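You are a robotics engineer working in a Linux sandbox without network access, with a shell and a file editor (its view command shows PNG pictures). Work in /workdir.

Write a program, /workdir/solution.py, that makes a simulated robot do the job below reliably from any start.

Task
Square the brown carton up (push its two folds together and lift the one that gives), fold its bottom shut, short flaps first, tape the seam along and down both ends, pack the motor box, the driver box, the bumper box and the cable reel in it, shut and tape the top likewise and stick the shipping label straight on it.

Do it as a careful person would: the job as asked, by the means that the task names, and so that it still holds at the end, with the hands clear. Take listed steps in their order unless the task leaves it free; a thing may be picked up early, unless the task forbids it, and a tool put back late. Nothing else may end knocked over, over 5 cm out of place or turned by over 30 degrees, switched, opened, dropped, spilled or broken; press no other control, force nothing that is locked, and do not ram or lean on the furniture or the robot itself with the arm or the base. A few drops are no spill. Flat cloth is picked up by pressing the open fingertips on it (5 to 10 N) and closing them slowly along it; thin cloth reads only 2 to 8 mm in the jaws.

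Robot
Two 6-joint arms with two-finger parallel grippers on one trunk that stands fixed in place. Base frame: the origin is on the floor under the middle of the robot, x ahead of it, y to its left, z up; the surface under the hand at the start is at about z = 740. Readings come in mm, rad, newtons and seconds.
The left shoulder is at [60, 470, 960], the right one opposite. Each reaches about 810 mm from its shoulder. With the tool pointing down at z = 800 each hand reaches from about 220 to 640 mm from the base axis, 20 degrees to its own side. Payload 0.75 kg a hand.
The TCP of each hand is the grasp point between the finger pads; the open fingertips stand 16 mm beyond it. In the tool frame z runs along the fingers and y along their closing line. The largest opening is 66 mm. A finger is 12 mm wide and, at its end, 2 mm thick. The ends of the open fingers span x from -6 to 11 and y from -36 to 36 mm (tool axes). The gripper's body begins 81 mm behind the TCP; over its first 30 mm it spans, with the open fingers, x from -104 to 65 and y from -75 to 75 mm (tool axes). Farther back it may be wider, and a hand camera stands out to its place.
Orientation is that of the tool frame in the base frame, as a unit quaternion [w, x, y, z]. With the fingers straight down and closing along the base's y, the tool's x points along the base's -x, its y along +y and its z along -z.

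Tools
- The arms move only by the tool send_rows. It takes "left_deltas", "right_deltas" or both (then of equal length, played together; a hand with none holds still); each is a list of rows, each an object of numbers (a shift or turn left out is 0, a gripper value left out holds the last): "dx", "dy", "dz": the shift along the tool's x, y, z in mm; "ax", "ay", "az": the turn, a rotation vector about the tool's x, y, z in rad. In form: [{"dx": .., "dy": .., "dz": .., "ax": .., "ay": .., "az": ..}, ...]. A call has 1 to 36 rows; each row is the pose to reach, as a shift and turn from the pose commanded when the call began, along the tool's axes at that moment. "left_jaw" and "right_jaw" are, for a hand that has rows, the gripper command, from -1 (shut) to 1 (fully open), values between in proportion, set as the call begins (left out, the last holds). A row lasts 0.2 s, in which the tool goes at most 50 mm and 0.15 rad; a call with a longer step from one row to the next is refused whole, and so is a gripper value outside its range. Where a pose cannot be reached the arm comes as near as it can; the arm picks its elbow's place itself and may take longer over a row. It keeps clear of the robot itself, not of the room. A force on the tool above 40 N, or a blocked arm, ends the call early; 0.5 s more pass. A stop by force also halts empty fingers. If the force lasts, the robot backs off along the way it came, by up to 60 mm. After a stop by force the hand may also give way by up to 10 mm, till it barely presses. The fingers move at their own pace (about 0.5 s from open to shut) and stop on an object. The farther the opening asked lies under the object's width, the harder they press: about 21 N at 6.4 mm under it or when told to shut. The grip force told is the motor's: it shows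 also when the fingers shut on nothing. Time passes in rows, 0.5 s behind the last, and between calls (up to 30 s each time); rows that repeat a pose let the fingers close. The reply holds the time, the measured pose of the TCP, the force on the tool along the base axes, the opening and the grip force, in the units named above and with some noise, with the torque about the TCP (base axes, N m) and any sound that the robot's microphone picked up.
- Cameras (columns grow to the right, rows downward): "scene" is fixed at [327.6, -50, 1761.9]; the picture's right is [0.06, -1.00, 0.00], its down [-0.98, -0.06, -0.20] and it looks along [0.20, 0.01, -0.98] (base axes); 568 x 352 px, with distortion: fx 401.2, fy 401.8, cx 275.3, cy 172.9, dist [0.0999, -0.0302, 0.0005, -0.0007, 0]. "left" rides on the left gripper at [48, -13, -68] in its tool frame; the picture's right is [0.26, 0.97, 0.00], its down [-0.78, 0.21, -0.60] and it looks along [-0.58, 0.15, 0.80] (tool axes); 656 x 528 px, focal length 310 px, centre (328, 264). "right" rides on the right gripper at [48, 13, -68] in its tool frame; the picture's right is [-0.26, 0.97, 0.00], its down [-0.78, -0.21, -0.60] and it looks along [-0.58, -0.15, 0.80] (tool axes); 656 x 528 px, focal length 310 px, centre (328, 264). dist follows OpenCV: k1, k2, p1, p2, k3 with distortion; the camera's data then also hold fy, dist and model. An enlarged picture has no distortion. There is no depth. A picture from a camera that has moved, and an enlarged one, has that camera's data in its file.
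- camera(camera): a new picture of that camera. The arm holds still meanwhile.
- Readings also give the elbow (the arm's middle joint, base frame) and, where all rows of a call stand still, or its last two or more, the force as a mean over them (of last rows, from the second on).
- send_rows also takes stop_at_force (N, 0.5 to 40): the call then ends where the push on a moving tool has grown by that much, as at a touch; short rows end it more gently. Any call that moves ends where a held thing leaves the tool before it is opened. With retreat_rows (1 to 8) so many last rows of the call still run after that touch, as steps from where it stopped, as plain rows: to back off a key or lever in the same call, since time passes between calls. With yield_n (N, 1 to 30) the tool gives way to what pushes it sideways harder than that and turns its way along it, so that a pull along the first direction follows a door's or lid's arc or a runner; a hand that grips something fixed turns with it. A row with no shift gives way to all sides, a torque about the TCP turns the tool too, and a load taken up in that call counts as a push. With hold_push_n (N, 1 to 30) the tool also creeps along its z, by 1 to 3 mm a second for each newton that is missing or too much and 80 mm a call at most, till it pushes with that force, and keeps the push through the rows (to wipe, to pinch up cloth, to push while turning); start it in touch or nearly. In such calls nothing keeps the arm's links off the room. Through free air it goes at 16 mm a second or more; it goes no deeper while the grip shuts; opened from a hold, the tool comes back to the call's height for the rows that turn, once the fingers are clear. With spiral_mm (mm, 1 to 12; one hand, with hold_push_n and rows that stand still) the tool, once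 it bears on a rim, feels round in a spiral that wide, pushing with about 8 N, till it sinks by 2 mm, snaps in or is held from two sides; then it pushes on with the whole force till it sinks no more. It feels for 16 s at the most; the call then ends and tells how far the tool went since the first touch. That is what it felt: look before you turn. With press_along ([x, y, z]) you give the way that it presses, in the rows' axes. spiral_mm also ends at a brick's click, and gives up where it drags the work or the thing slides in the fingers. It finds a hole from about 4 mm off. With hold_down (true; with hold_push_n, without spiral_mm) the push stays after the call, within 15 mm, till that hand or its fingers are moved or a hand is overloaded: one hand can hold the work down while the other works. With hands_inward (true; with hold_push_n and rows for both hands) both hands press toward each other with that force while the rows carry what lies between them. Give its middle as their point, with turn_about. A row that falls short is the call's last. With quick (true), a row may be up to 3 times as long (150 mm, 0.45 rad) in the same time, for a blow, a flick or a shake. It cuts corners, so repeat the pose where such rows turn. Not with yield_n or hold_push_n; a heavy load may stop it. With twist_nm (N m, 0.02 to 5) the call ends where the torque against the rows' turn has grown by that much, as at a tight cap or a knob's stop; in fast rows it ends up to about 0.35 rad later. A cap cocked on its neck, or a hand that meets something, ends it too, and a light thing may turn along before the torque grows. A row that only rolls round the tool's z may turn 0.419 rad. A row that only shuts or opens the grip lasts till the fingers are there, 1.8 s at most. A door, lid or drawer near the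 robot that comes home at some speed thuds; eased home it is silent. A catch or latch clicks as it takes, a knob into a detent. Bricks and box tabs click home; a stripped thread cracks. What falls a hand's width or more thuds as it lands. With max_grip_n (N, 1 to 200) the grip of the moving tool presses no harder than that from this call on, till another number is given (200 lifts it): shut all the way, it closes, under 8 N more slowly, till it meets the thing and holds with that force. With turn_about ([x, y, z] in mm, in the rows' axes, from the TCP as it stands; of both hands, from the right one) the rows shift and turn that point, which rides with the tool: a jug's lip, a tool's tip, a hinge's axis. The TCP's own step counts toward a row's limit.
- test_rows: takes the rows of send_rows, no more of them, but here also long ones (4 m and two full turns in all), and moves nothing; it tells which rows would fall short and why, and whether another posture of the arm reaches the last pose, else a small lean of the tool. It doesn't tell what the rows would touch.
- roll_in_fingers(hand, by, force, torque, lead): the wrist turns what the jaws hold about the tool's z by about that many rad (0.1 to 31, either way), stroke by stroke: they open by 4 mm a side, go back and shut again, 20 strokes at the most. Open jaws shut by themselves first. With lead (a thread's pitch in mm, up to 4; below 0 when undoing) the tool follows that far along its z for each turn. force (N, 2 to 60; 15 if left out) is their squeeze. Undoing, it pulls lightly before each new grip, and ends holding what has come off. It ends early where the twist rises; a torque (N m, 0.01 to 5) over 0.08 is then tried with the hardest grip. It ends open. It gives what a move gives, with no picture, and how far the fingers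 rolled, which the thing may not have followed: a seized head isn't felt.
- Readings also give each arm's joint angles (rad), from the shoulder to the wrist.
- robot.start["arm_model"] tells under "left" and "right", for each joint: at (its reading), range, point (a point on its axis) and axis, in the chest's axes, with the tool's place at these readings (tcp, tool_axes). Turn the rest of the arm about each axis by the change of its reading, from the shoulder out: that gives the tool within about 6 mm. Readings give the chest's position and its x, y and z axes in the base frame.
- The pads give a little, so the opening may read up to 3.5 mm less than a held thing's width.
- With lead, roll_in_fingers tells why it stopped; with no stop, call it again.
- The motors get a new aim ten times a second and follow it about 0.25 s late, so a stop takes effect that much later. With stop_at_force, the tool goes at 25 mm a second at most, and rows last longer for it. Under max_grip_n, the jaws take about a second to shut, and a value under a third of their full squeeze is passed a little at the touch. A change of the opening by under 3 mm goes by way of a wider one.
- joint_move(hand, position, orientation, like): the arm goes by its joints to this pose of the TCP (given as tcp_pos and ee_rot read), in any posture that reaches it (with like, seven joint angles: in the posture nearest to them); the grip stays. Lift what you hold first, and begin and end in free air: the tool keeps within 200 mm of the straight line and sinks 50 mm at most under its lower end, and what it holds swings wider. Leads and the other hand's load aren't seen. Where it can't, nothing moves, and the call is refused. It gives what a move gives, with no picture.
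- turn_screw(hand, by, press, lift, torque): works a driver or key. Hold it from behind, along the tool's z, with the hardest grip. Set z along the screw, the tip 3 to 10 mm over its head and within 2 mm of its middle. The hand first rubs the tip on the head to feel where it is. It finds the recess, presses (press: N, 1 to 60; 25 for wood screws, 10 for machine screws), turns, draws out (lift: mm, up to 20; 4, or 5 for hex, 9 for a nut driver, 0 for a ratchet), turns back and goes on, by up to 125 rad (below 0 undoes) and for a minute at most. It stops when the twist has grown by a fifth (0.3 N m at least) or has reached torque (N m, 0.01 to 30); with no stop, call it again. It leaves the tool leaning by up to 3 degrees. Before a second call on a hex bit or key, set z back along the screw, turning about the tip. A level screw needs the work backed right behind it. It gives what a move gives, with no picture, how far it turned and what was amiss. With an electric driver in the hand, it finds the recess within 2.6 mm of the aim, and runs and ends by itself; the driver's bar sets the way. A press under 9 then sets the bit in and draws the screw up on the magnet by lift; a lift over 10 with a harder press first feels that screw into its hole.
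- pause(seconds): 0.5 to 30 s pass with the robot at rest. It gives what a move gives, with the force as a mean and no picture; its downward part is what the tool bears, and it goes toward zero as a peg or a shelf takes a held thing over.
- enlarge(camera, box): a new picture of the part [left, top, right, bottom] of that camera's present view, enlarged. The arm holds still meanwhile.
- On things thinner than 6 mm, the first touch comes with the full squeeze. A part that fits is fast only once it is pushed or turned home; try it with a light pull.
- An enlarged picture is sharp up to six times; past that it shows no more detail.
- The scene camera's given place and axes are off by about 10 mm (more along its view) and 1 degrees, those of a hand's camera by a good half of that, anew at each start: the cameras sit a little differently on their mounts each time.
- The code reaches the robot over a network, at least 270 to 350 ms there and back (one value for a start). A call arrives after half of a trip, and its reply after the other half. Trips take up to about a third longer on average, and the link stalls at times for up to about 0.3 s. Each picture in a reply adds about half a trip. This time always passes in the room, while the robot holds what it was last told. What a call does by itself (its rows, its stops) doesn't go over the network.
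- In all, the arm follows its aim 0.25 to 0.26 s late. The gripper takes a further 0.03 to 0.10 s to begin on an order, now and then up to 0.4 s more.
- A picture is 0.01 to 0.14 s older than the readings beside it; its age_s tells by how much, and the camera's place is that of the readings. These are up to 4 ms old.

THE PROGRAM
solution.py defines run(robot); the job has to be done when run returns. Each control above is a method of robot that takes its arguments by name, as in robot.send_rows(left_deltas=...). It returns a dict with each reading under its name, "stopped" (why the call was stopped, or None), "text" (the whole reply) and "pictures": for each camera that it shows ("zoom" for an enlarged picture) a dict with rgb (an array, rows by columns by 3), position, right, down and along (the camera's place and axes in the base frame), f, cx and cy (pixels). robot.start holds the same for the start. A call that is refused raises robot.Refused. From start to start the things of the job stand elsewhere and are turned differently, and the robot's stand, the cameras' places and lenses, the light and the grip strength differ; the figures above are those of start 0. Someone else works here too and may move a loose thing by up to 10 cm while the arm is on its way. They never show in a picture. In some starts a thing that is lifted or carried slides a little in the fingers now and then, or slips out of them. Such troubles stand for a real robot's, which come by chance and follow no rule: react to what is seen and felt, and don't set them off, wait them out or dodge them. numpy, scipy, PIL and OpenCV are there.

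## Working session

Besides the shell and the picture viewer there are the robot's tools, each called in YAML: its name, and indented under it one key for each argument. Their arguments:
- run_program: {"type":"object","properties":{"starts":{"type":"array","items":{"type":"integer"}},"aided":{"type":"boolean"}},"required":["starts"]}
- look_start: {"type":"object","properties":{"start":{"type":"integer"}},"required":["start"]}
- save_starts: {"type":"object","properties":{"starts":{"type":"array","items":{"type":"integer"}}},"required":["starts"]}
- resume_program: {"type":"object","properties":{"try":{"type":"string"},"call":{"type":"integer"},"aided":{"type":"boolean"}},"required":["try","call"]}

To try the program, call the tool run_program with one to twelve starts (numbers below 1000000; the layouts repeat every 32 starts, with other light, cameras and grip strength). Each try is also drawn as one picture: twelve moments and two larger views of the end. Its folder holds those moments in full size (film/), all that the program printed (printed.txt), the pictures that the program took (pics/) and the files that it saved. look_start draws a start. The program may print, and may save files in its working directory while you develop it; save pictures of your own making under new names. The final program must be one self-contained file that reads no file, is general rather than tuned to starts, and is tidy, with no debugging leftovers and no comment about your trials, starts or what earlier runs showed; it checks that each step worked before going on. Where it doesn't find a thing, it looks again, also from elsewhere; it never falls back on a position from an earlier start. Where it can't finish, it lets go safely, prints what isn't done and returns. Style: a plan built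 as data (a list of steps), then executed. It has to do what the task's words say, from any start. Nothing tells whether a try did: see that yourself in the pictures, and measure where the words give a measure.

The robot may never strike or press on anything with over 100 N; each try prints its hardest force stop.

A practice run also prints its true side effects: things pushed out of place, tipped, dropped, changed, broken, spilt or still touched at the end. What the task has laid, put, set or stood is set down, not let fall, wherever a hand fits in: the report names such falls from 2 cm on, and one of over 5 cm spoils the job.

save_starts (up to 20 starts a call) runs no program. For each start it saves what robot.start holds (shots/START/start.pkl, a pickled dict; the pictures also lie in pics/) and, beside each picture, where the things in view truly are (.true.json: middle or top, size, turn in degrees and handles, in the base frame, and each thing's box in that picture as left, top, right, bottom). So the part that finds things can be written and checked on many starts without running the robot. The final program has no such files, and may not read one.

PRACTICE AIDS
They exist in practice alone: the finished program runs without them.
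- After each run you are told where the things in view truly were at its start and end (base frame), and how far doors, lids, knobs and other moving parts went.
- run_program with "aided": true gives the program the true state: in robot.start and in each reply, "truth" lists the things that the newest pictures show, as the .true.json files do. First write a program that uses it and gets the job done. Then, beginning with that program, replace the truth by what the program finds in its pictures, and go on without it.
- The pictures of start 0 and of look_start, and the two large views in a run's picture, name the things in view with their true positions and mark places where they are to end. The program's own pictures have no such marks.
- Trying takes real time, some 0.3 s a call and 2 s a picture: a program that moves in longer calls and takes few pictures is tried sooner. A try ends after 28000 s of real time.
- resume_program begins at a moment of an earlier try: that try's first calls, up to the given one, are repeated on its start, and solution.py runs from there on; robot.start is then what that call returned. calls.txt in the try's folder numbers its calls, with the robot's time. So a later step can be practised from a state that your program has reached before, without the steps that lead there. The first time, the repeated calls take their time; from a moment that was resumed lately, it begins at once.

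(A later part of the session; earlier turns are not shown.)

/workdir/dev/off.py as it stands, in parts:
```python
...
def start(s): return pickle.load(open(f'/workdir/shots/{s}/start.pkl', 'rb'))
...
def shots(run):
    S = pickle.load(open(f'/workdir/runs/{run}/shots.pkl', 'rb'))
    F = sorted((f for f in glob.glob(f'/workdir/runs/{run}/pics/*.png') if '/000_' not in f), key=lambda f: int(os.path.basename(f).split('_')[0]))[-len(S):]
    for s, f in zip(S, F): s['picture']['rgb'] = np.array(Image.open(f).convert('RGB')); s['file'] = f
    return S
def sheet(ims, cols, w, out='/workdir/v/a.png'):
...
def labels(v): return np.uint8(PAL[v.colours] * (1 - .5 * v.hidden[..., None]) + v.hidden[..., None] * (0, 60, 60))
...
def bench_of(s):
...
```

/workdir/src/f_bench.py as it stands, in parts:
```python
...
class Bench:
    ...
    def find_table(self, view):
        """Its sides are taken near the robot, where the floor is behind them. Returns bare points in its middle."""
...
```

View /workdir/runs/068_start39/film.png

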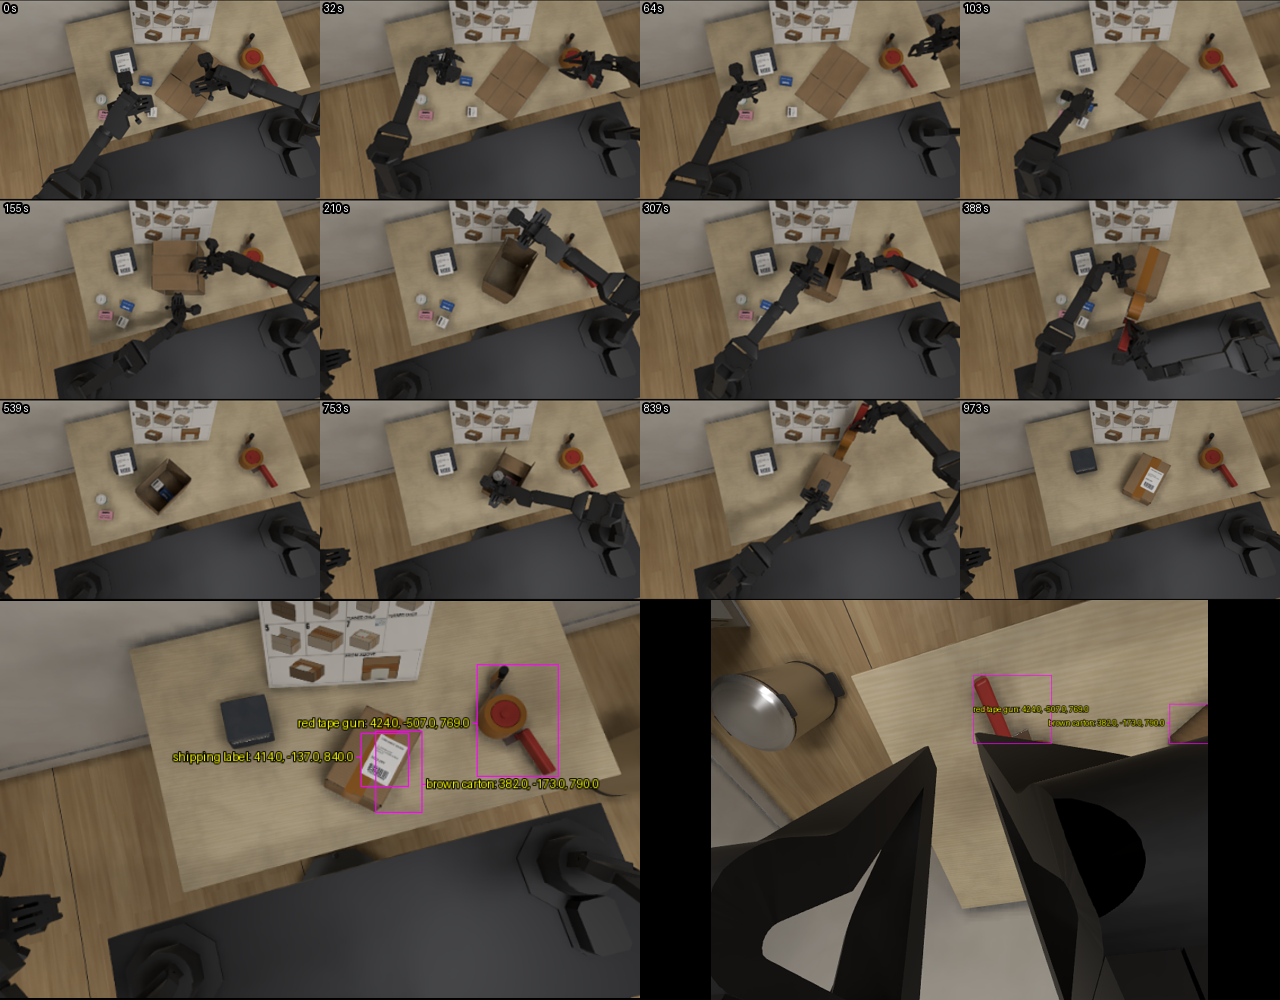

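```bash
cd /workdir && grep -v "^  \[" runs/068_start96/log.txt | head -50 | cut -c1-150; cat tools/show.py | head -30
```

```text
== 0 find everything call 0 t=0
   PIC 1 n=4 scene survey:1209
   PIC 2 n=5 scene take_stock:1199
   SEEN scene 0.77 motor box [551,307,759] ERR [141.4,287.1,0.0] yaw -40 tilt 0
   PIC 3 n=7 left survey:1219
   PIC 4 n=8 right survey:1219
   PIC 5 n=10 left survey:1219
   PIC 6 n=11 right survey:1219
   PIC 7 n=13 left survey:1219
   PIC 8 n=14 right survey:1219
   PIC 9 n=16 left survey:1219
   PIC 10 n=17 right survey:1219
   PIC 11 n=19 left survey:1219
   PIC 12 n=20 right survey:1219
   PIC 13 n=22 left survey:1219
   PIC 14 n=23 right survey:1219
   PIC 15 n=24 scene survey:1222
   SEEN scene 0.65 brown carton [538,-219,747] h93 [2,0,0,0,0,0,0,0,0] ERR [5.2,45.2,0.2] 1.5deg z[1.0,0.0,0.0] true [2,-99,0,0,0,-99,0,0,-99]
   PIC 16 n=25 scene survey:1224
   SEEN scene -0.17 label feeder [362,58,816] ERR [-292.7,-53.6,0.5] yaw -40 tilt 0
   PIC 17 n=27 scene survey:1224
   PIC 18 n=28 scene survey:1224
   SEEN scene -0.06 label feeder [379,88,816] ERR [-275.7,-24.5,0.5] yaw -2 tilt 0
   PIC 19 n=30 left survey:1224
   SEEN left 0.89 label feeder [660,111,816] ERR [5.5,-1.4,0.5] yaw 0 tilt 0
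   PIC 20 n=32 scene survey:1224
   SEEN scene 0.93 tape gun [568,-530,769] ERR [3.9,-0.3,0.0] yaw -0 tilt 0
   PIC 21 n=33 scene survey:1224
   SEEN scene -0.12 bumper box [702,-539,756] ERR [273.5,-736.8,0.0] yaw -37 tilt 0
   PIC 22 n=35 scene survey:1224
   PIC 23 n=36 scene survey:1224
   SEEN scene 0.52 bumper box [440,208,756] ERR [11.9,9.5,0.0] yaw -1 tilt 0
   PIC 24 n=37 scene survey:1224
   SEEN scene 0.06 driver box [422,-544,751] ERR [-3.2,-651.7,0.0] yaw 9 tilt 0
   PIC 25 n=39 scene survey:1224
   PIC 26 n=40 scene survey:1224
   SEEN scene 0.84 driver box [428,108,751] ERR [3.2,-0.2,0.0] yaw -0 tilt 0
   PIC 27 n=41 scene survey:1224
   SEEN scene 0.36 motor box [542,234,759] ERR [132.2,213.8,0.0] yaw 41 tilt 0
   PIC 28 n=43 scene survey:1224
   PIC 29 n=44 scene survey:1224
   SEEN scene 0.43 motor box [541,233,759] ERR [130.8,212.5,0.0] yaw 43 tilt 0
   PIC 30 n=46 left survey:1224
   SEEN left 0.44 motor box [546,240,759] ERR [136.2,220.0,0.0] yaw 23 tilt 0
   PIC 31 n=49 left survey:1224
   SEEN left 0.47 motor box [545,237,759] ERR [135.0,217.5,0.0] yaw -3 tilt 0
   PIC 32 n=52 right survey:1224
   SEEN right 0.44 motor box [412,29,759] ERR [1.7,8.6,0.0] yaw 31 tilt 0
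FAILED the motor box is nowhere to be seen
== 0 find everything call 58 t=116
# show.py cols width run:pic[l] ...   (l = labels) with the fit as stored after the picture
exec(open('/workdir/dev/off.py').read())
ims=[]; C={}
for a in sys.argv[3:]:
    r,k=a.split(':'); r=sorted(glob.glob(f'/workdir/runs/{os.environ.get("N","*")}_start{r}'))[-1].split('/')[-1]
    if r not in C: C[r]=shots(r)
    n=int(k.rstrip('lp')); b,v=bench_of(C[r][n-1])
    if k[-1]=='l': ims.append(labels(v))
    elif k[-1]=='p': ims.append(v.rgb)
    else: ims.append(draw(v,b.things,1))
sheet(ims,int(sys.argv[1]),int(sys.argv[2]))
```

```bash
cd /workdir && for s in 39 41 44 46 47 48 51 70 85; do echo "-- $s"; grep -E "take_gun|HOLD.*gun|SEEN right.*gun" runs/068_start$s/log.txt | grep -E "1570|HOLD|SEEN" | cut -c1-150; done
```

```text
-- 39
   SEEN right 0.89 tape gun [451,-488,769] ERR [-4.2,1.5,0.0] yaw -0 tilt 0
  [138 t=334] take_gun:1570 |r [385,-529,887] e[2.2,1.0,-0.2] F[-1,0,-9] w22
   HOLD [-3.4,-0.7,-0.4] 1.1deg tape gun [453,-484,861] ERR [-2.5,3.9,1.4] yaw 2 tilt 27
   HOLD [0.1,-0.1,-0.2] 0.1deg tape gun [588,-290,1047] ERR [-5.5,5.4,-0.9] yaw -9 tilt 91
   SEEN right 0.87 tape gun [452,-488,769] ERR [-4.2,1.4,0.0] yaw 0 tilt 0
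  [337 t=818] take_gun:1570 |r [387,-531,888] e[2.7,-0.9,0.7] F[1,0,-9] w22
   HOLD [-4.9,-0.1,-1.5] 1.7deg tape gun [455,-487,862] ERR [-3.5,2.4,-0.4] yaw 2 tilt 26
   HOLD [-0.2,0.0,-0.1] 0.1deg tape gun [538,-315,970] ERR [-4.9,4.6,0.8] yaw -9 tilt 88
-- 41
   SEEN right 0.92 tape gun [519,-508,769] ERR [-3.0,1.2,0.0] yaw 1 tilt 0
  [149 t=366] take_gun:1570 |r [448,-543,888] e[2.3,-0.7,0.8] F[0,0,-8] w22
   HOLD [-5.3,-0.9,-0.7] 1.4deg tape gun [513,-509,847] ERR [-4.6,0.6,-0.2] yaw 1 tilt 36
   HOLD [0.0,0.8,-0.4] 0.4deg tape gun [583,-301,1047] ERR [-2.7,4.1,-0.9] yaw -7 tilt 91
   HOLD [-0.6,-0.2,-0.1] 1.1deg tape gun [583,-299,1048] ERR [-3.9,2.4,0.3] yaw 1 tilt 90
   SEEN right 0.91 tape gun [519,-508,769] ERR [-3.2,0.4,0.0] yaw 0 tilt 0
  [353 t=887] take_gun:1570 |r [447,-542,888] e[1.3,0.2,1.3] F[0,-1,-8] w22
   HOLD [-4.9,-0.4,-1.0] 1.5deg tape gun [513,-510,845] ERR [-3.6,1.3,-3.1] yaw 1 tilt 36
   HOLD [0.2,0.3,-0.4] 0.2deg tape gun [548,-320,972] ERR [-3.6,1.8,2.0] yaw -29 tilt 90
-- 44
   SEEN right 0.89 tape gun [531,-514,769] ERR [5.5,1.5,0.0] yaw 1 tilt 0
  [156 t=370] take_gun:1570 |r [463,-553,888] e[2.5,1.5,1.2] F[0,0,-9] w22
   HOLD [-3.1,0.6,-1.8] 1.9deg tape gun [531,-510,859] ERR [5.3,4.3,-4.6] yaw 3 tilt 25
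   HOLD [0.4,-0.0,-0.5] 0.4deg tape gun [584,-300,1048] ERR [4.0,4.8,0.3] yaw 2 tilt 90
   SEEN right 0.89 tape gun [535,-513,769] ERR [5.5,1.9,0.0] yaw 0 tilt 0
  [334 t=806] take_gun:1570 |r [467,-551,887] e[2.6,1.4,-0.1] F[0,0,-8] w22
   HOLD [-1.0,0.3,-0.5] 1.1deg tape gun [531,-509,856] ERR [5.3,4.2,-4.1] yaw 3 tilt 26
   HOLD [-1.0,0.3,2.3] 1.8deg tape gun [559,-315,968] ERR [4.6,4.4,0.9] yaw 0 tilt 92
-- 46
   SEEN right 0.84 tape gun [535,-549,769] ERR [-4.0,0.9,0.0] yaw 0 tilt 0
  [173 t=406] take_gun:1570 |r [465,-579,888] e[2.7,2.7,1.1] F[0,0,-9] w22
   HOLD [-4.2,0.1,-0.6] 1.7deg tape gun [539,-546,870] ERR [0.9,3.2,8.5] yaw 1 tilt 26
   HOLD [-0.2,-0.1,0.0] 0.2deg tape gun [579,-305,1047] ERR [-1.5,3.7,-1.9] yaw -8 tilt 88
   HOLD [-1.1,-0.0,-0.2] 1.1deg tape gun [587,-298,1047] ERR [1.9,8.9,-1.1] yaw -22 tilt 88
   SEEN right 0.87 tape gun [535,-547,769] ERR [-3.8,1.0,0.0] yaw 0 tilt 0
  [230 t=565] take_gun:1570 |r [463,-579,886] e[1.4,0.8,-1.0] F[1,0,-9] w22
   HOLD [-3.9,-0.3,-0.8] 1.4deg tape gun [535,-545,864] ERR [-1.5,1.5,5.4] yaw 1 tilt 26
   HOLD [-0.3,0.2,0.1] 0.4deg tape gun [576,-303,1049] ERR [-1.5,3.1,0.2] yaw 1 tilt 89
   SEEN right 0.90 tape gun [533,-549,769] ERR [-4.4,1.1,0.0] yaw 0 tilt 0
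  [406 t=995] take_gun:1570 |r [461,-581,888] e[1.5,0.6,0.5] F[-2,0,-8] w22
   HOLD [-2.7,1.0,0.8] 1.6deg tape gun [534,-548,867] ERR [0.6,1.6,8.9] yaw 0 tilt 27
   HOLD [0.0,0.7,-0.3] 0.4deg tape gun [565,-318,972] ERR [-2.0,4.0,-2.0] yaw -9 tilt 91
-- 47
   SEEN right 0.88 tape gun [490,-485,769] ERR [-7.7,0.9,0.0] yaw 1 tilt 0
  [138 t=338] take_gun:1570 |r [427,-530,889] e[2.9,0.3,1.7] F[1,0,-8] w22
   HOLD [-4.4,0.9,-1.0] 1.7deg tape gun [497,-481,869] ERR [-4.2,3.0,3.4] yaw 2 tilt 26
   HOLD [0.1,0.5,-0.4] 0.3deg tape gun [582,-300,1050] ERR [-8.4,4.1,3.9] yaw 44 tilt 90
   SEEN right 0.87 tape gun [494,-484,769] ERR [-8.6,0.5,0.0] yaw 0 tilt 0
  [318 t=783] take_gun:1570 |r [430,-528,889] e[2.0,0.9,2.4] F[2,0,-9] w22
   HOLD [-2.3,0.9,-0.3] 1.5deg tape gun [498,-481,870] ERR [-3.3,2.3,5.2] yaw 1 tilt 26
   HOLD [0.1,0.4,-0.3] 0.2deg tape gun [552,-315,968] ERR [-9.4,3.4,1.0] yaw 3 tilt 90
-- 48
   SEEN right 0.85 tape gun [529,-523,769] ERR [0.8,-2.1,0.0] yaw -0 tilt 0
  [147 t=365] take_gun:1570 |r [455,-545,888] e[4.1,1.1,1.4] F[0,0,-7] w22
   HOLD [-2.7,0.4,-1.3] 1.9deg tape gun [519,-521,839] ERR [-3.7,-2.5,-12.3] yaw 0 tilt 36
   HOLD [0.0,0.8,-0.4] 0.4deg tape gun [586,-298,1045] ERR [0.7,-1.8,0.8] yaw 2 tilt 90
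   HOLD [-1.3,1.9,-0.1] 0.2deg tape gun [587,-295,1048] ERR [0.2,-0.9,0.5] yaw 0 tilt 91
-- 51
   SEEN right 0.90 tape gun [510,-375,769] ERR [1.7,-3.1,0.0] yaw 0 tilt 0
  [134 t=338] take_gun:1570 |r [459,-434,888] e[2.3,1.0,0.5] F[1,0,-8] w22
   HOLD [-3.6,0.9,-0.7] 1.6deg tape gun [509,-375,859] ERR [1.7,-2.7,-1.0] yaw 2 tilt 26
   HOLD [-0.1,0.6,-0.2] 0.4deg tape gun [571,-298,1047] ERR [2.7,-2.5,0.5] yaw 0 tilt 90
   SEEN right 0.92 tape gun [510,-375,769] ERR [1.8,-3.6,0.0] yaw 1 tilt 0
  [310 t=784] take_gun:1570 |r [458,-434,889] e[1.9,1.1,2.3] F[2,0,-7] w22
   HOLD [-1.3,0.5,0.2] 1.1deg tape gun [505,-376,859] ERR [1.5,-4.0,-1.9] yaw 3 tilt 27
   HOLD [-0.0,0.5,-0.3] 0.2deg tape gun [551,-318,971] ERR [2.3,-3.2,1.1] yaw 1 tilt 90
-- 70
   SEEN right 0.82 tape gun [390,-643,769] ERR [-6.3,-1.8,0.0] yaw 0 tilt 0
  [188 t=483] take_gun:1570 |r [317,-676,888] e[2.9,-2.5,1.1] F[0,0,-6] w22
   HOLD [0.0,0.0,0.0] 0.0deg tape gun [379,-646,826] ERR [-12.2,-2.4,-10.0] yaw 2 tilt 43
   SEEN right 0.84 tape gun [392,-641,769] ERR [-6.0,-2.3,0.0] yaw 1 tilt 0
  [205 t=528] take_gun:1570 |r [320,-674,889] e[3.3,-2.6,2.3] F[1,-1,-7] w22
   HOLD [0.0,0.0,0.0] 0.0deg tape gun [378,-643,827] ERR [-11.9,-2.1,-9.6] yaw 1 tilt 44
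   SEEN right 0.82 tape gun [392,-641,769] ERR [-6.5,-3.1,0.0] yaw 0 tilt 0
  [222 t=573] take_gun:1570 |r [319,-673,889] e[2.3,-0.6,1.9] F[0,0,-7] w22
   HOLD [0.0,0.0,0.0] 0.0deg tape gun [377,-645,830] ERR [-12.4,-4.3,-7.2] yaw -2 tilt 44
   SEEN right 0.79 tape gun [391,-641,769] ERR [-6.0,-2.5,0.0] yaw 1 tilt 0
  [239 t=619] take_gun:1570 |r [316,-673,888] e[0.9,-1.5,1.0] F[0,0,-8] w22
   HOLD [0.0,0.0,0.0] 0.0deg tape gun [376,-641,825] ERR [-12.9,-3.1,-11.8] yaw 1 tilt 44
   SEEN right 0.81 tape gun [393,-641,769] ERR [-5.6,-2.9,0.0] yaw 1 tilt 0
   STOPPED 256 take_gun:1570 stopped in row 13 (right hand): the held thing left the tool; the commanded pose is now the measured one
  [256 t=663] take_gun:1570 |r [325,-675,866] e[0.0,0.0,0.0] F[1,-1,3] w0
-- 85
   SEEN right 0.80 tape gun [560,-496,769] ERR [0.6,1.5,0.0] yaw 0 tilt 0
  [175 t=424] take_gun:1570 |r [509,-559,887] e[1.0,-0.4,0.5] F[0,0,-8] w22
   HOLD [-2.9,0.8,-0.1] 1.9deg tape gun [556,-497,858] ERR [-0.6,2.5,-1.2] yaw 2 tilt 27
   HOLD [0.1,0.2,-0.3] 0.1deg tape gun [588,-306,1049] ERR [-0.3,2.4,1.2] yaw 1 tilt 91
   SEEN right 0.82 tape gun [559,-497,769] ERR [1.0,0.3,0.0] yaw 0 tilt 0
   STOPPED 350 take_gun:1570 stopped in row 17 (right hand): the held thing left the tool; the commanded pose is now the measured one
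  [350 t=864] take_gun:1570 |r [512,-558,897] e[0.0,0.0,0.0] F[-1,0,0] w4
   SEEN right 0.08 tape gun [546,-585,769] ERR [51.4,25.8,0.0] yaw 7 tilt 0
   SEEN right 0.01 tape gun [545,-584,769] ERR [45.4,14.9,0.0] yaw -12 tilt 0
   SEEN right 0.03 tape gun [546,-585,769] ERR [45.7,13.2,0.0] yaw -13 tilt 0
   SEEN right -0.01 tape gun [545,-584,769] ERR [48.0,18.5,0.0] yaw -6 tilt 0
```

```bash
cd /workdir && awk '/^== 19/{c++} c>=1 && c<=2' runs/068_start85/log.txt | cut -c1-190; awk '/^== 8/{c++} c>=5' runs/068_start70/log.txt | cut -c1-190; tail -5 runs/068_start85/printed.txt | cut -c1-300; ls runs/068_start85 runs/068_start85/film
```

```text
== 19 take the tape gun again call 344 t=842
   PIC 106 n=345 scene take_gun:1561
   SEEN scene 0.92 tape gun [559,-497,769] ERR [0.9,-0.2,0.0] yaw 0 tilt 0
  [346 t=851] take_gun:1562 |r [478,-577,838] e[-0.6,-0.2,-1.5] F[0,-1,2] w66
   PIC 107 n=347 right confirm:931
   SEEN right 0.82 tape gun [559,-497,769] ERR [1.0,0.3,0.0] yaw 0 tilt 0
  [348 t=854] take_gun:1565 |r [507,-558,767] e[-0.4,0.4,-0.2] F[-4,1,2] w66
  [349 t=859] take_gun:1566 |r [511,-558,768] e[3.7,0.3,0.8] F[-2,-1,3] w22
   STOPPED 350 take_gun:1570 stopped in row 17 (right hand): the held thing left the tool; the commanded pose is now the measured one
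  [350 t=864] take_gun:1570 |r [512,-558,897] e[0.0,0.0,0.0] F[-1,0,0] w4
FAILED a move was stopped: stopped in row 17 (right hand): the held thing left the tool; the commanded pose is now the measured one
  [351 t=865] withdraw:1774 |l [248,581,1079] e[-1.7,0.7,-1.1] F[-1,0,0] w25
  [352 t=866] withdraw:1774 |r [512,-558,896] e[-0.5,-0.2,-1.1] F[1,0,2] w25
  [353 t=868] withdraw:1775 |l [252,583,1124] e[2.2,2.5,-0.9] F[-3,-1,-4] w25 |r [499,-562,923] e[-5.6,-0.1,-16.6] F[0,0,-3] w25
  [354 t=870] withdraw:1781 |l [251,582,1079] e[1.1,1.9,-0.5] F[3,2,2] w25
  [355 t=876] withdraw:1781 |r [249,-582,1073] e[-1.0,-1.8,-7.4] F[4,-1,2] w25
== 19 take the tape gun again call 356 t=877
   PIC 108 n=357 scene take_gun:1561
   SEEN scene 0.57 tape gun [545,-585,769] ERR [49.7,22.2,0.0] yaw 2 tilt 0
  [358 t=882] take_gun:1562 |r [625,-611,847] e[-3.1,2.1,0.6] F[-12,2,0] w66
   PIC 109 n=359 right confirm:931
   SEEN right 0.08 tape gun [546,-585,769] ERR [51.4,25.8,0.0] yaw 7 tilt 0
FAILED the tape gun is not where it should be
  [360 t=884] withdraw:1774 |l [251,581,1079] e[0.6,1.4,-1.0] F[4,1,1] w50
  [361 t=885] withdraw:1774 |r [625,-611,848] e[-2.7,2.0,1.2] F[-9,2,0] w66
  [362 t=887] withdraw:1775 |l [252,582,1124] e[1.8,2.3,-0.7] F[-3,-1,-3] w50 |r [621,-608,895] e[-7.7,5.7,3.4] F[7,-2,-1] w66
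  [363 t=889] withdraw:1781 |l [251,582,1080] e[1.2,2.0,-0.4] F[3,3,3] w50
  [364 t=892] withdraw:1781 |r [250,-581,1080] e[0.2,-0.9,0.4] F[4,-1,3] w66
== 8 take the tape gun call 250 t=644
   PIC 75 n=251 scene take_gun:1561
   SEEN scene 0.97 tape gun [393,-640,769] ERR [-6.1,-2.6,0.0] yaw 1 tilt 0
  [252 t=651] take_gun:1562 |r [312,-672,846] e[1.6,0.8,-0.4] F[1,0,2] w66
   PIC 76 n=253 right confirm:931
   SEEN right 0.81 tape gun [393,-641,769] ERR [-5.6,-2.9,0.0] yaw 1 tilt 0
  [254 t=654] take_gun:1565 |r [318,-671,767] e[0.2,1.2,-0.5] F[-1,0,2] w66
  [255 t=659] take_gun:1566 |r [319,-670,766] e[1.2,1.8,-1.4] F[0,-2,2] w22
   STOPPED 256 take_gun:1570 stopped in row 13 (right hand): the held thing left the tool; the commanded pose is now the measured one
  [256 t=663] take_gun:1570 |r [325,-675,866] e[0.0,0.0,0.0] F[1,-1,3] w0
FAILED a move was stopped: stopped in row 13 (right hand): the held thing left the tool; the commanded pose is now the measured one
  [257 t=664] withdraw:1774 |l [250,577,1080] e[0.2,-3.4,0.1] F[1,1,0] w66
  [258 t=666] withdraw:1774 |r [322,-672,862] e[-2.7,2.7,-3.4] F[0,-1,2] w25
  [259 t=667] withdraw:1775 |l [251,578,1125] e[1.4,-2.4,0.1] F[-4,-1,-4] w66 |r [316,-669,898] e[-6.6,5.9,-12.6] F[0,0,-3] w25
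  [260 t=669] withdraw:1781 |l [252,577,1080] e[1.6,-2.8,0.5] F[3,2,3] w66
  [261 t=676] withdraw:1781 |r [246,-581,1072] e[-3.7,-1.1,-8.1] F[0,-1,-4] w25
Could not take the tape gun again: the tape gun is not where it should be
== 19 take the tape gun again call 380 t=922
Could not take the tape gun again: the tape gun is not where it should be
Not done: take the tape gun again; tape the top; put the tape gun back again; take the label; stick the label on; take the hands away and look the carton over
                                                                                                                                                                                                                                                                                                            
runs/068_start85:
calls.txt
film
film.png
log.txt
marks.pkl
pics
printed.txt
shots.pkl
solution.py

runs/068_start85/film:
00_0s.png
01_31s.png
02_64s.png
03_109s.png
04_161s.png
05_211s.png
06_305s.png
07_379s.png
08_532s.png
09_741s.png
10_824s.png
11_937s.png
```

```bash
cd /workdir && N=068 python3 tools/show.py 3 1500 85:106 85:108 85:109 70:59 70:60p 70:60; grep -n "PIC 5[89]\|PIC 6[01]" runs/068_start70/log.txt; sed -n '348,358p' runs/068_start85/calls.txt | cut -c1-200
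```

```text
210:   PIC 58 n=169 scene find_folded:1497
213:   PIC 59 n=170 scene find_folded:1497
215:   PIC 60 n=171 scene find_square:1424
218:   PIC 61 n=173 scene glimpse:937
348 853.8 s send_rows
349 859.0 s send_rows
350 863.5 s send_rows
351 865.1 s send_rows
352 866.5 s send_rows
353 868.1 s send_rows
354 869.8 s send_rows
355 875.8 s send_rows
356 876.8 s joint_move
357 877.1 s enlarge
358 881.7 s send_rows
```

View /workdir/v/a.png

```text
read_image /workdir/v/a.png failed: ret.returncode=1, ret.stderr=b'convert: the picture is 4500x2133 pixels; each side may be at most 4096\n'
```

```bash
cd /workdir && grep -n "PIC 6[2-6]" runs/068_start70/log.txt; N=068 python3 tools/show.py 3 520 85:106 85:108 85:109 70:64 70:65p 70:65
```

```text
227:   PIC 62 n=182 scene find_folded:1497
230:   PIC 63 n=183 scene take_gun:1561
233:   PIC 64 n=185 right confirm:931
239:   PIC 65 n=190 right check_hold:949
252:   PIC 66 n=200 scene take_gun:1561
```

View /workdir/v/a.png

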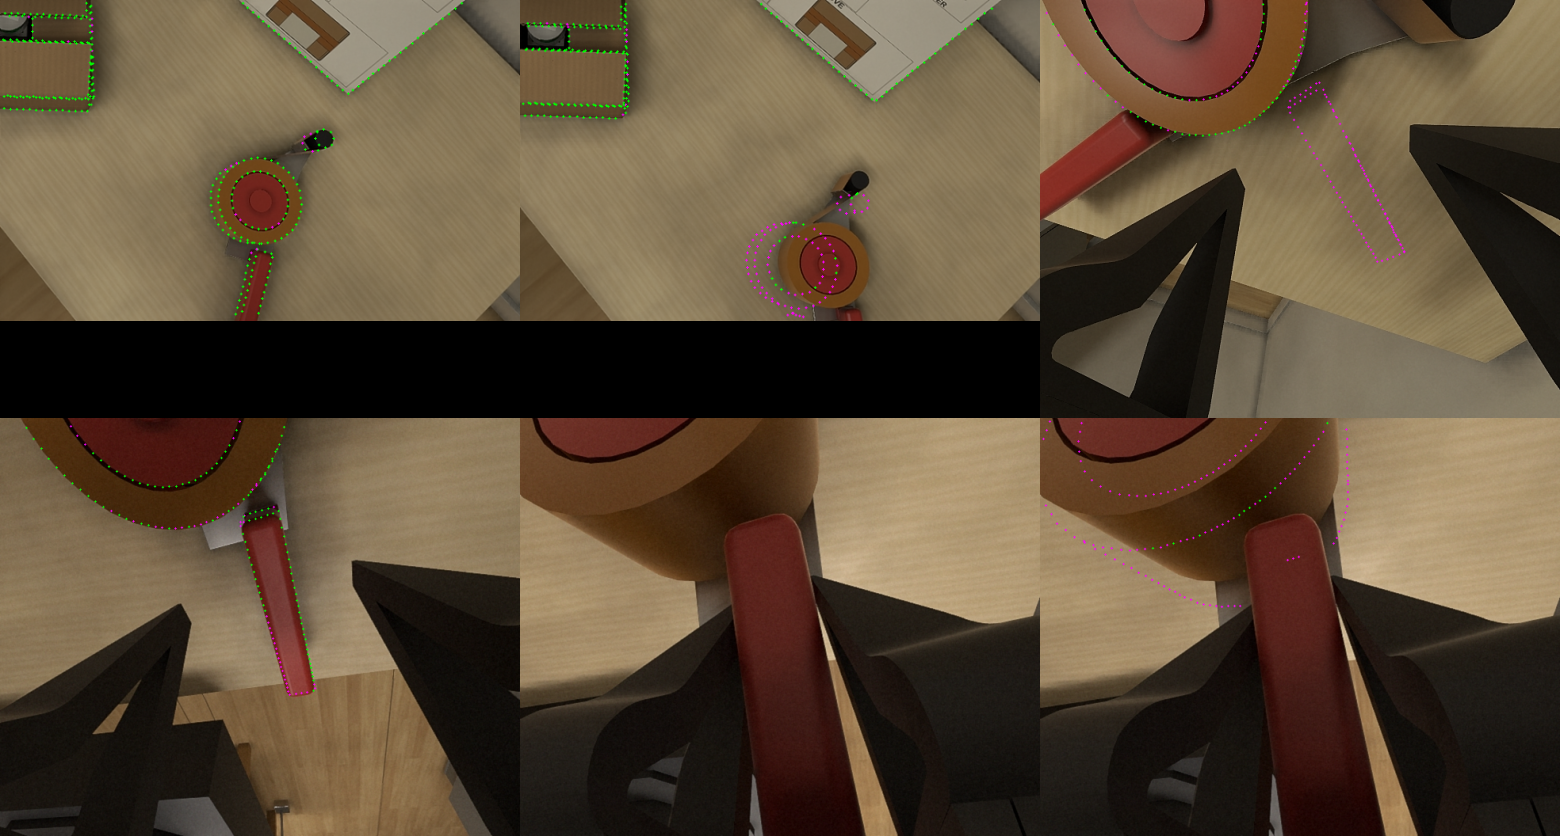

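```bash
cd /workdir && cat dev/off.py; cat tools/bench.py; cat > /tmp/a.py <<'E'
exec(open('/workdir/dev/off.py').read())
S=shots('068_start96'); b,v=bench_of(S[0]); b.find_table(v); print(b.rig.table_tones,b.table)
sheet([v.rgb,labels(v)],2,800)
E
python3 /tmp/a.py
```

```text
# offline helpers: exec(open('dev/off.py').read())
import os; os.environ['OMP_NUM_THREADS'] = os.environ['OPENBLAS_NUM_THREADS'] = '1'
import glob, pickle, json, time, sys
from PIL import Image
for _f in sorted(glob.glob('/workdir/src/[a-y]_*.py')): exec(compile(open(_f).read(), _f, 'exec'))
np.set_printoptions(precision=1, suppress=True, linewidth=200)
def things(s):
    T = {}
    for c in ('scene', 'left', 'right'):
        for t in json.load(open(f'/workdir/shots/{s}/pics/000_{c}.true.json'))['things']: T[t['name']] = t
    return T
def start(s): return pickle.load(open(f'/workdir/shots/{s}/start.pkl', 'rb'))
class Stub:
    def __init__(s, st): s.start = st
def shots(run):
    S = pickle.load(open(f'/workdir/runs/{run}/shots.pkl', 'rb'))
    F = sorted((f for f in glob.glob(f'/workdir/runs/{run}/pics/*.png') if '/000_' not in f), key=lambda f: int(os.path.basename(f).split('_')[0]))[-len(S):]
    for s, f in zip(S, F): s['picture']['rgb'] = np.array(Image.open(f).convert('RGB')); s['file'] = f
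    return S
def sheet(ims, cols, w, out='/workdir/v/a.png'):
    ims = [np.dstack([np.uint8(np.clip(i, 0, 1) * 255)] * 3) if i.ndim == 2 else i for i in ims]
    ims = [cv2.resize(i, (w, i.shape[0] * w // i.shape[1]), interpolation=cv2.INTER_AREA) for i in ims]
    rows = [ims[i:i + cols] for i in range(0, len(ims), cols)]
    W = np.zeros((sum(max(len(i) for i in r) for r in rows), w * cols, 3), np.uint8); y = 0
    for r in rows:
        for k, i in enumerate(r): W[y:y + len(i), k * w:k * w + w] = i
        y += max(len(i) for i in r)
    Image.fromarray(W).save(out)
def true_flat(T):
    t = T['brown carton inside']; return flat_pose(*t['top'][:2], TABLE, t['yaw'] + 90) @ pose((42, 0, 0))
os.system('rm -f /workdir/v/a.png')
def mkview(rig, s):
    r = s['reading']; v = View(s['camera'], s['picture'], {h: np.delete(r[h + '_joint angles'], 2) for h in HANDS}, {h: r[h + '_width'] for h in HANDS}); v.rgb = s['picture']['rgb']; v.truth = {t['name']: t for t in s.get('truth') or []}
    return rig.develop(v)
PAL = np.uint8([(200, 200, 150), (150, 150, 120), (130, 80, 30), (255, 255, 255), (255, 120, 200), (0, 80, 255), (255, 0, 0), (255, 140, 0), (0, 200, 0), (0, 0, 0)])
def labels(v): return np.uint8(PAL[v.colours] * (1 - .5 * v.hidden[..., None]) + v.hidden[..., None] * (0, 60, 60))
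def draw(v, ts, k=2, crop=None):
    im = cv2.resize(v.rgb, None, fx=k, fy=k, interpolation=cv2.INTER_CUBIC); P = []
    for t in ts:
        e = Edges(v, t, 2, False, [s for o in ts if o is not t for s in o.solids()]); P += list(e.pixels)
        for p, ok in zip(e.pixels, np.any((e.weights > .2) & (abs(e.offsets) < 1.3), 1)): cv2.circle(im, tuple(np.int32(np.round((p + .5) * k - .5))), k // 2 + 1, (0, 255, 0) if ok else (255, 0, 255), -1)
    if crop and P:
        c = (np.min(P, 0) + np.max(P, 0)) / 2 * k; r = int(np.ptp(P, axis=0).max() * k * .6); im = cv2.getRectSubPix(im, (2 * r, 2 * r), tuple(np.round(c) + .5))
    return im
def bench_of(s):
    d = pickle.loads(s['state']); st = dict(d['reading']); st['pictures'] = dict(scene=dict(d['scene'], rgb=np.zeros((352, 568, 3), np.uint8)))
    b = Bench(Rig(Stub(st))); T = {t.name: t for t in (b.carton, b.leaflet, b.feeder, b.gun, b.label, *b.goods.values())}
    for n, (p, f) in d['things'].items(): T[n].place, T[n].form = p, f
    b.things = [T[n] for n in d['on']]; b.__dict__.update(d['bench']); b.rig.set_errors(d['errors']); b.rig.table_tones = d['tones']
    for h, a in d['arms'].items(): b.arms[h].__dict__.update(a, thing=T.get(a['thing']))
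    for h, a in b.arms.items():
        if a.thing: a.thing.place = b.rig.where(h) @ inv(a.grip)
    return b, mkview(b.rig, s)
import re
_d = open('/workdir/dev/dbg.py').read(); exec(_d[_d.index('SIDES = '):_d.index('def versus')])
def full_carton(v, b):
    """true place and form of the carton in a shot, in the program's own frame (fitted)"""
    try: K, f = true_carton(v.truth)
    except Exception: return None, None
    if K is None or sum(n.startswith('brown carton') for n in v.truth) < 5: return None, None
    return K, np.where(np.isnan(f), b.carton.form, f)
# perception benchmark: bench.py mode runs...
exec(open('/workdir/dev/off.py').read())
import warnings; warnings.simplefilter('ignore')
mode=sys.argv[1]; rng=np.random.default_rng(0)
def truth_of(t,v,b):
    if t is b.carton:
        K,f=full_carton(v,b)
        if K is None: return None
        f[1:]=np.array([0,51,90])[np.abs(f[1:,None]-(0,51,90)).argmin(1)]; return K,f
    x=v.truth.get('red tape gun' if t is b.gun else 'shipping label' if t is b.feeder else t.name)
    if not x or x.get('tilt'): return None
    P=flat_pose(*x['centre'],x.get('yaw') or 0)
    if t is b.gun: P=P@pose((36.5,9.5,0))
    elif t is b.feeder: P=P@flat_pose(0,0,.5,90)
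    elif x['size'][0]<x['size'][1]: P=P@flat_pose(0,0,0,90)
    return P,t.form
for run in sys.argv[2:]:
    S=shots(run); res={}; off=None; t0=time.time()
    for k,sh in enumerate(S):
        if sh['camera']!='scene' or sh['by'].startswith(('survey','take_stock','peek','<list')): continue
        b,v=bench_of(sh); c=v.on_level(apply(v.place,Z*500),800)
        t=min([x for x in b.things],key=lambda x:norm(v.pixels(np.mean([corners(s).mean(0) for s in x.solids()],0))-vec(*v.shape[::-1])/2))
        if (mode[0]=='c')!=(t is b.carton): continue
        T=truth_of(t,v,b)
        if T is None: continue
        t.place,t.form=T; s0=refine(t,[v],rounds=((16,False),*FINE) if off is None else FINE,others=b.solids(t)) if off is None else 0
        if off is None: off=t.middle-T[0][:3,3]
        t.place=pose(off)@T[0]; s0=refine(t,[v],rounds=((12,False),*FINE),others=b.solids(t)); ref=t.place
        for kind,d,a in (('near',8,3),('far',100,30)):
            ang=rng.uniform(0,360); P=flat_pose(*(ref[:3,3]+vec(d*cos(ang),d*sin(ang),0)),rng.uniform(-a,a))@pose(rotation=ref[:3,:3])
            sup=b.recognise(t,v,130,t.yaws,[(P,T[1])]); e=norm(t.middle-ref[:3,3]); y=abs(wrap(gap(t.place,ref)[1],180 if t is b.carton or 'box' in t.name else 360))*(t.name!='cable reel')
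            if t.name=='motor box': y=abs(wrap(y,90))
            ok=e<2.5 and y<2; res.setdefault((t.name[-6:],kind),[]).append((ok,sup))
            if not ok or sup<.55: print(f'   {run} pic {k+1} {sh["by"].split(":")[0]} {t.name} {kind} e{e:.0f} y{y:.0f} sup {sup:.2f} ref {s0:.2f}')
    print(run,f'{time.time()-t0:.0f}s',' '.join(f'{k[0]}/{k[1]} {sum(o for o,_ in r)}/{len(r)} min{min([s for o,s in r if o] or [0]):.2f}' for k,r in res.items()),flush=True)
{'scene': array([ 0.1, -0.3,  5. ], dtype=float32)} (array([ 325., -770.]), array([1000.,  450.]))
```

View /workdir/v/a.png

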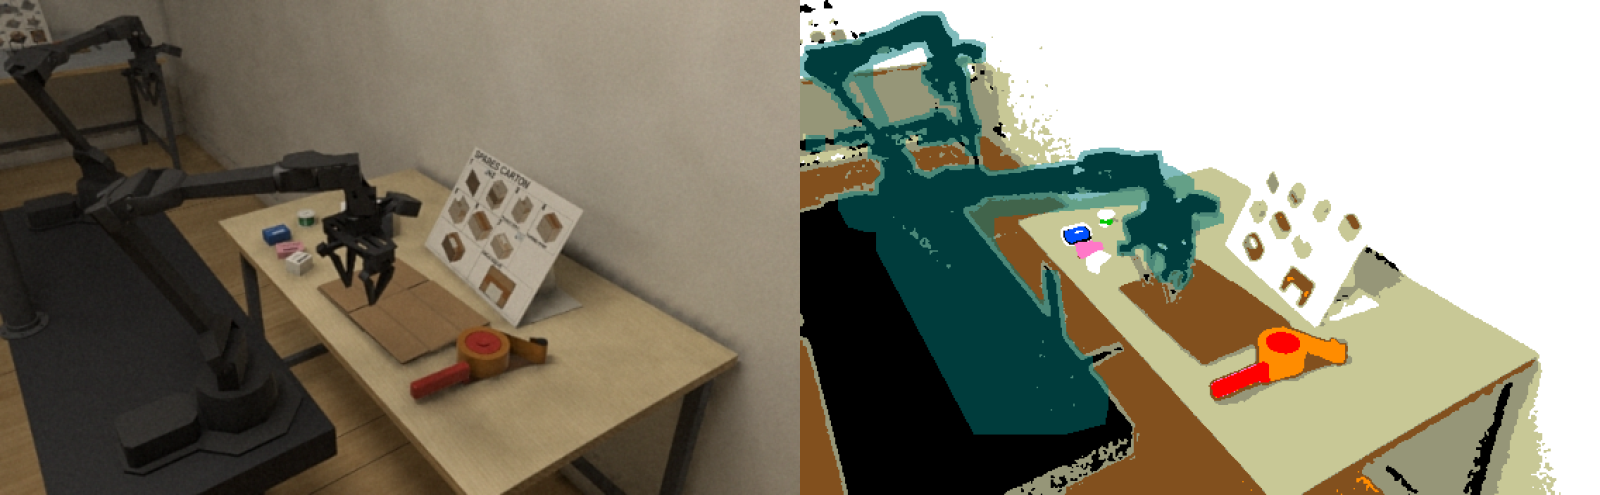

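```bash
cd /workdir && ls shots | wc -l; cat > tools/cams.py <<'E'
import json,glob,sys,numpy as np
R=[]
for f in glob.glob('/workdir/shots/*/pics/000_scene.json')+glob.glob('/workdir/runs/06[6-9]*/pics/000_scene.json'):
    d=json.load(open(f)); n=int(f.split('/')[-3].split('start')[-1]); R.append((round(np.degrees(np.arccos(-d['along'][2]))),n,[round(x) for x in d['position']],round(d.get('f',d.get('fx',0)))))
R=sorted(set((a,b,tuple(c),d) for a,b,c,d in R)); print(len(R))
for r in R:
    if r[0]>=int(sys.argv[1]): print(r)
E
cat shots/0/pics/000_scene.json | head -c 600; python3 tools/cams.py 20
```

```text
32
{"position": [327.6, -50.0, 1761.9], "right": [0.0589, -0.9983, 0.0], "down": [-0.9771, -0.0577, -0.2048], "along": [0.2044, 0.0121, -0.9788], "f": 401.2, "cx": 275.3, "cy": 172.9, "fy": 401.8, "dist": [0.0999, -0.0302, 0.0005, -0.0007, 0], "model": "radial", "age_s": 0.066}60
(20, 18, (-73, -150, 2058), 469)
(21, 9, (59, -176, 2046), 469)
(21, 22, (-26, 75, 2096), 469)
(21, 30, (109, -33, 1727), 410)
(22, 17, (165, 322, 1725), 371)
(22, 23, (0, 110, 2036), 469)
(22, 70, (54, -215, 1734), 419)
(23, 4, (251, 288, 1934), 438)
(23, 8, (330, -348, 1705), 418)
(23, 14, (18, -312, 2034), 469)
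(23, 40, (235, -460, 2026), 469)
(24, 36, (283, 237, 1717), 346)
(61, 96, (-188, -1341, 1675), 469)
```

save_starts:
  starts: [100,101,102,103,104,105,106,107,108,109,110,111,112,113,114,115,116,117,118,119]

```text
shots/100: start.pkl, pics/000_scene.true.json, pics/000_right.true.json, pics/000_left.true.json
shots/101: start.pkl, pics/000_scene.true.json, pics/000_right.true.json, pics/000_left.true.json
shots/102: start.pkl, pics/000_scene.true.json, pics/000_right.true.json, pics/000_left.true.json
shots/103: start.pkl, pics/000_scene.true.json, pics/000_right.true.json, pics/000_left.true.json
shots/104: start.pkl, pics/000_scene.true.json, pics/000_right.true.json, pics/000_left.true.json
shots/105: start.pkl, pics/000_scene.true.json, pics/000_right.true.json, pics/000_left.true.json
shots/106: start.pkl, pics/000_scene.true.json, pics/000_right.true.json, pics/000_left.true.json
shots/107: start.pkl, pics/000_scene.true.json, pics/000_right.true.json, pics/000_left.true.json
shots/108: start.pkl, pics/000_scene.true.json, pics/000_right.true.json, pics/000_left.true.json
shots/109: start.pkl, pics/000_scene.true.json, pics/000_right.true.json, pics/000_left.true.json
shots/110: start.pkl, pics/000_scene.true.json, pics/000_right.true.json, pics/000_left.true.json
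shots/111: start.pkl, pics/000_scene.true.json, pics/000_right.true.json, pics/000_left.true.json
shots/112: start.pkl, pics/000_scene.true.json, pics/000_right.true.json, pics/000_left.true.json
shots/113: start.pkl, pics/000_scene.true.json, pics/000_right.true.json, pics/000_left.true.json
shots/114: start.pkl, pics/000_scene.true.json, pics/000_right.true.json, pics/000_left.true.json
shots/115: start.pkl, pics/000_scene.true.json, pics/000_right.true.json, pics/000_left.true.json
shots/116: start.pkl, pics/000_scene.true.json, pics/000_right.true.json, pics/000_left.true.json
shots/117: start.pkl, pics/000_scene.true.json, pics/000_right.true.json, pics/000_left.true.json
shots/118: start.pkl, pics/000_scene.true.json, pics/000_right.true.json, pics/000_left.true.json
shots/119: start.pkl, pics/000_scene.true.json, pics/000_right.true.json, pics/000_left.true.json
```

save_starts:
  starts: [32,64,128,160,192,224,120,121,122,123,124,125,126,127,129,130,131,132,133,134]

```text
shots/32: start.pkl, pics/000_scene.true.json, pics/000_right.true.json, pics/000_left.true.json
shots/64: start.pkl, pics/000_scene.true.json, pics/000_right.true.json, pics/000_left.true.json
shots/128: start.pkl, pics/000_scene.true.json, pics/000_right.true.json, pics/000_left.true.json
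shots/160: start.pkl, pics/000_scene.true.json, pics/000_right.true.json, pics/000_left.true.json
shots/192: start.pkl, pics/000_scene.true.json, pics/000_right.true.json, pics/000_left.true.json
shots/224: start.pkl, pics/000_scene.true.json, pics/000_right.true.json, pics/000_left.true.json
shots/120: start.pkl, pics/000_scene.true.json, pics/000_right.true.json, pics/000_left.true.json
shots/121: start.pkl, pics/000_scene.true.json, pics/000_right.true.json, pics/000_left.true.json
shots/122: start.pkl, pics/000_scene.true.json, pics/000_right.true.json, pics/000_left.true.json
shots/123: start.pkl, pics/000_scene.true.json, pics/000_right.true.json, pics/000_left.true.json
shots/124: start.pkl, pics/000_scene.true.json, pics/000_right.true.json, pics/000_left.true.json
shots/125: start.pkl, pics/000_scene.true.json, pics/000_right.true.json, pics/000_left.true.json
shots/126: start.pkl, pics/000_scene.true.json, pics/000_right.true.json, pics/000_left.true.json
shots/127: start.pkl, pics/000_scene.true.json, pics/000_right.true.json, pics/000_left.true.json
shots/129: start.pkl, pics/000_scene.true.json, pics/000_right.true.json, pics/000_left.true.json
shots/130: start.pkl, pics/000_scene.true.json, pics/000_right.true.json, pics/000_left.true.json
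shots/131: start.pkl, pics/000_scene.true.json, pics/000_right.true.json, pics/000_left.true.json
shots/132: start.pkl, pics/000_scene.true.json, pics/000_right.true.json, pics/000_left.true.json
shots/133: start.pkl, pics/000_scene.true.json, pics/000_right.true.json, pics/000_left.true.json
shots/134: start.pkl, pics/000_scene.true.json, pics/000_right.true.json, pics/000_left.true.json
```

save_starts:
  starts: [135,136,137,138,139,140,141,142,143,144,145,146,147,148,149,150,151,152,153,154]

```text
shots/135: start.pkl, pics/000_scene.true.json, pics/000_right.true.json, pics/000_left.true.json
shots/136: start.pkl, pics/000_scene.true.json, pics/000_right.true.json, pics/000_left.true.json
shots/137: start.pkl, pics/000_scene.true.json, pics/000_right.true.json, pics/000_left.true.json
shots/138: start.pkl, pics/000_scene.true.json, pics/000_right.true.json, pics/000_left.true.json
shots/139: start.pkl, pics/000_scene.true.json, pics/000_right.true.json, pics/000_left.true.json
shots/140: start.pkl, pics/000_scene.true.json, pics/000_right.true.json, pics/000_left.true.json
shots/141: start.pkl, pics/000_scene.true.json, pics/000_right.true.json, pics/000_left.true.json
shots/142: start.pkl, pics/000_scene.true.json, pics/000_right.true.json, pics/000_left.true.json
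shots/143: start.pkl, pics/000_scene.true.json, pics/000_right.true.json, pics/000_left.true.json
shots/144: start.pkl, pics/000_scene.true.json, pics/000_right.true.json, pics/000_left.true.json
shots/145: start.pkl, pics/000_scene.true.json, pics/000_right.true.json, pics/000_left.true.json
shots/146: start.pkl, pics/000_scene.true.json, pics/000_right.true.json, pics/000_left.true.json
shots/147: start.pkl, pics/000_scene.true.json, pics/000_right.true.json, pics/000_left.true.json
shots/148: start.pkl, pics/000_scene.true.json, pics/000_right.true.json, pics/000_left.true.json
shots/149: start.pkl, pics/000_scene.true.json, pics/000_right.true.json, pics/000_left.true.json
shots/150: start.pkl, pics/000_scene.true.json, pics/000_right.true.json, pics/000_left.true.json
shots/151: start.pkl, pics/000_scene.true.json, pics/000_right.true.json, pics/000_left.true.json
shots/152: start.pkl, pics/000_scene.true.json, pics/000_right.true.json, pics/000_left.true.json
shots/153: start.pkl, pics/000_scene.true.json, pics/000_right.true.json, pics/000_left.true.json
shots/154: start.pkl, pics/000_scene.true.json, pics/000_right.true.json, pics/000_left.true.json
```

save_starts:
  starts: [155,156,157,158,159,161,162,163,164,165,166,167,168,169,170,171,172,173,174,175]

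```text
shots/155: start.pkl, pics/000_scene.true.json, pics/000_right.true.json, pics/000_left.true.json
shots/156: start.pkl, pics/000_scene.true.json, pics/000_right.true.json, pics/000_left.true.json
shots/157: start.pkl, pics/000_scene.true.json, pics/000_right.true.json, pics/000_left.true.json
shots/158: start.pkl, pics/000_scene.true.json, pics/000_right.true.json, pics/000_left.true.json
shots/159: start.pkl, pics/000_scene.true.json, pics/000_right.true.json, pics/000_left.true.json
shots/161: start.pkl, pics/000_scene.true.json, pics/000_right.true.json, pics/000_left.true.json
shots/162: start.pkl, pics/000_scene.true.json, pics/000_right.true.json, pics/000_left.true.json
shots/163: start.pkl, pics/000_scene.true.json, pics/000_right.true.json, pics/000_left.true.json
shots/164: start.pkl, pics/000_scene.true.json, pics/000_right.true.json, pics/000_left.true.json
shots/165: start.pkl, pics/000_scene.true.json, pics/000_right.true.json, pics/000_left.true.json
shots/166: start.pkl, pics/000_scene.true.json, pics/000_right.true.json, pics/000_left.true.json
shots/167: start.pkl, pics/000_scene.true.json, pics/000_right.true.json, pics/000_left.true.json
shots/168: start.pkl, pics/000_scene.true.json, pics/000_right.true.json, pics/000_left.true.json
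shots/169: start.pkl, pics/000_scene.true.json, pics/000_right.true.json, pics/000_left.true.json
shots/170: start.pkl, pics/000_scene.true.json, pics/000_right.true.json, pics/000_left.true.json
shots/171: start.pkl, pics/000_scene.true.json, pics/000_right.true.json, pics/000_left.true.json
shots/172: start.pkl, pics/000_scene.true.json, pics/000_right.true.json, pics/000_left.true.json
shots/173: start.pkl, pics/000_scene.true.json, pics/000_right.true.json, pics/000_left.true.json
shots/174: start.pkl, pics/000_scene.true.json, pics/000_right.true.json, pics/000_left.true.json
shots/175: start.pkl, pics/000_scene.true.json, pics/000_right.true.json, pics/000_left.true.json
```

```bash
cd /workdir && python3 tools/cams.py 24
```

```text
140
(24, 36, (283, 237, 1717), 346)
(24, 125, (267, -246, 1698), 399)
(24, 162, (-47, -379, 2031), 469)
(24, 166, (-15, -446, 2050), 469)
(25, 109, (113, 229, 1917), 433)
(25, 157, (231, -227, 1696), 419)
(26, 171, (32, -431, 2073), 469)
(31, 100, (278, -423, 1758), 319)
(44, 124, (36, -853, 1744), 469)
(49, 118, (56, -907, 1689), 469)
(51, 150, (115, 728, 1411), 404)
(55, 158, (43, -776, 1345), 444)
(61, 96, (-188, -1341, 1675), 469)
```

```bash
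cd /workdir; cat > /tmp/a.py <<'E'
exec(open('/workdir/dev/off.py').read())
sheet([start(s)['pictures']['scene']['rgb'] for s in (124,118,150,158)],2,700)
for s in (124,118,150,158): print(start(s)['pictures']['scene']['rgb'].shape)
E
python3 /tmp/a.py
```

```text
(352, 568, 3)
(352, 568, 3)
(352, 568, 3)
(352, 568, 3)
```

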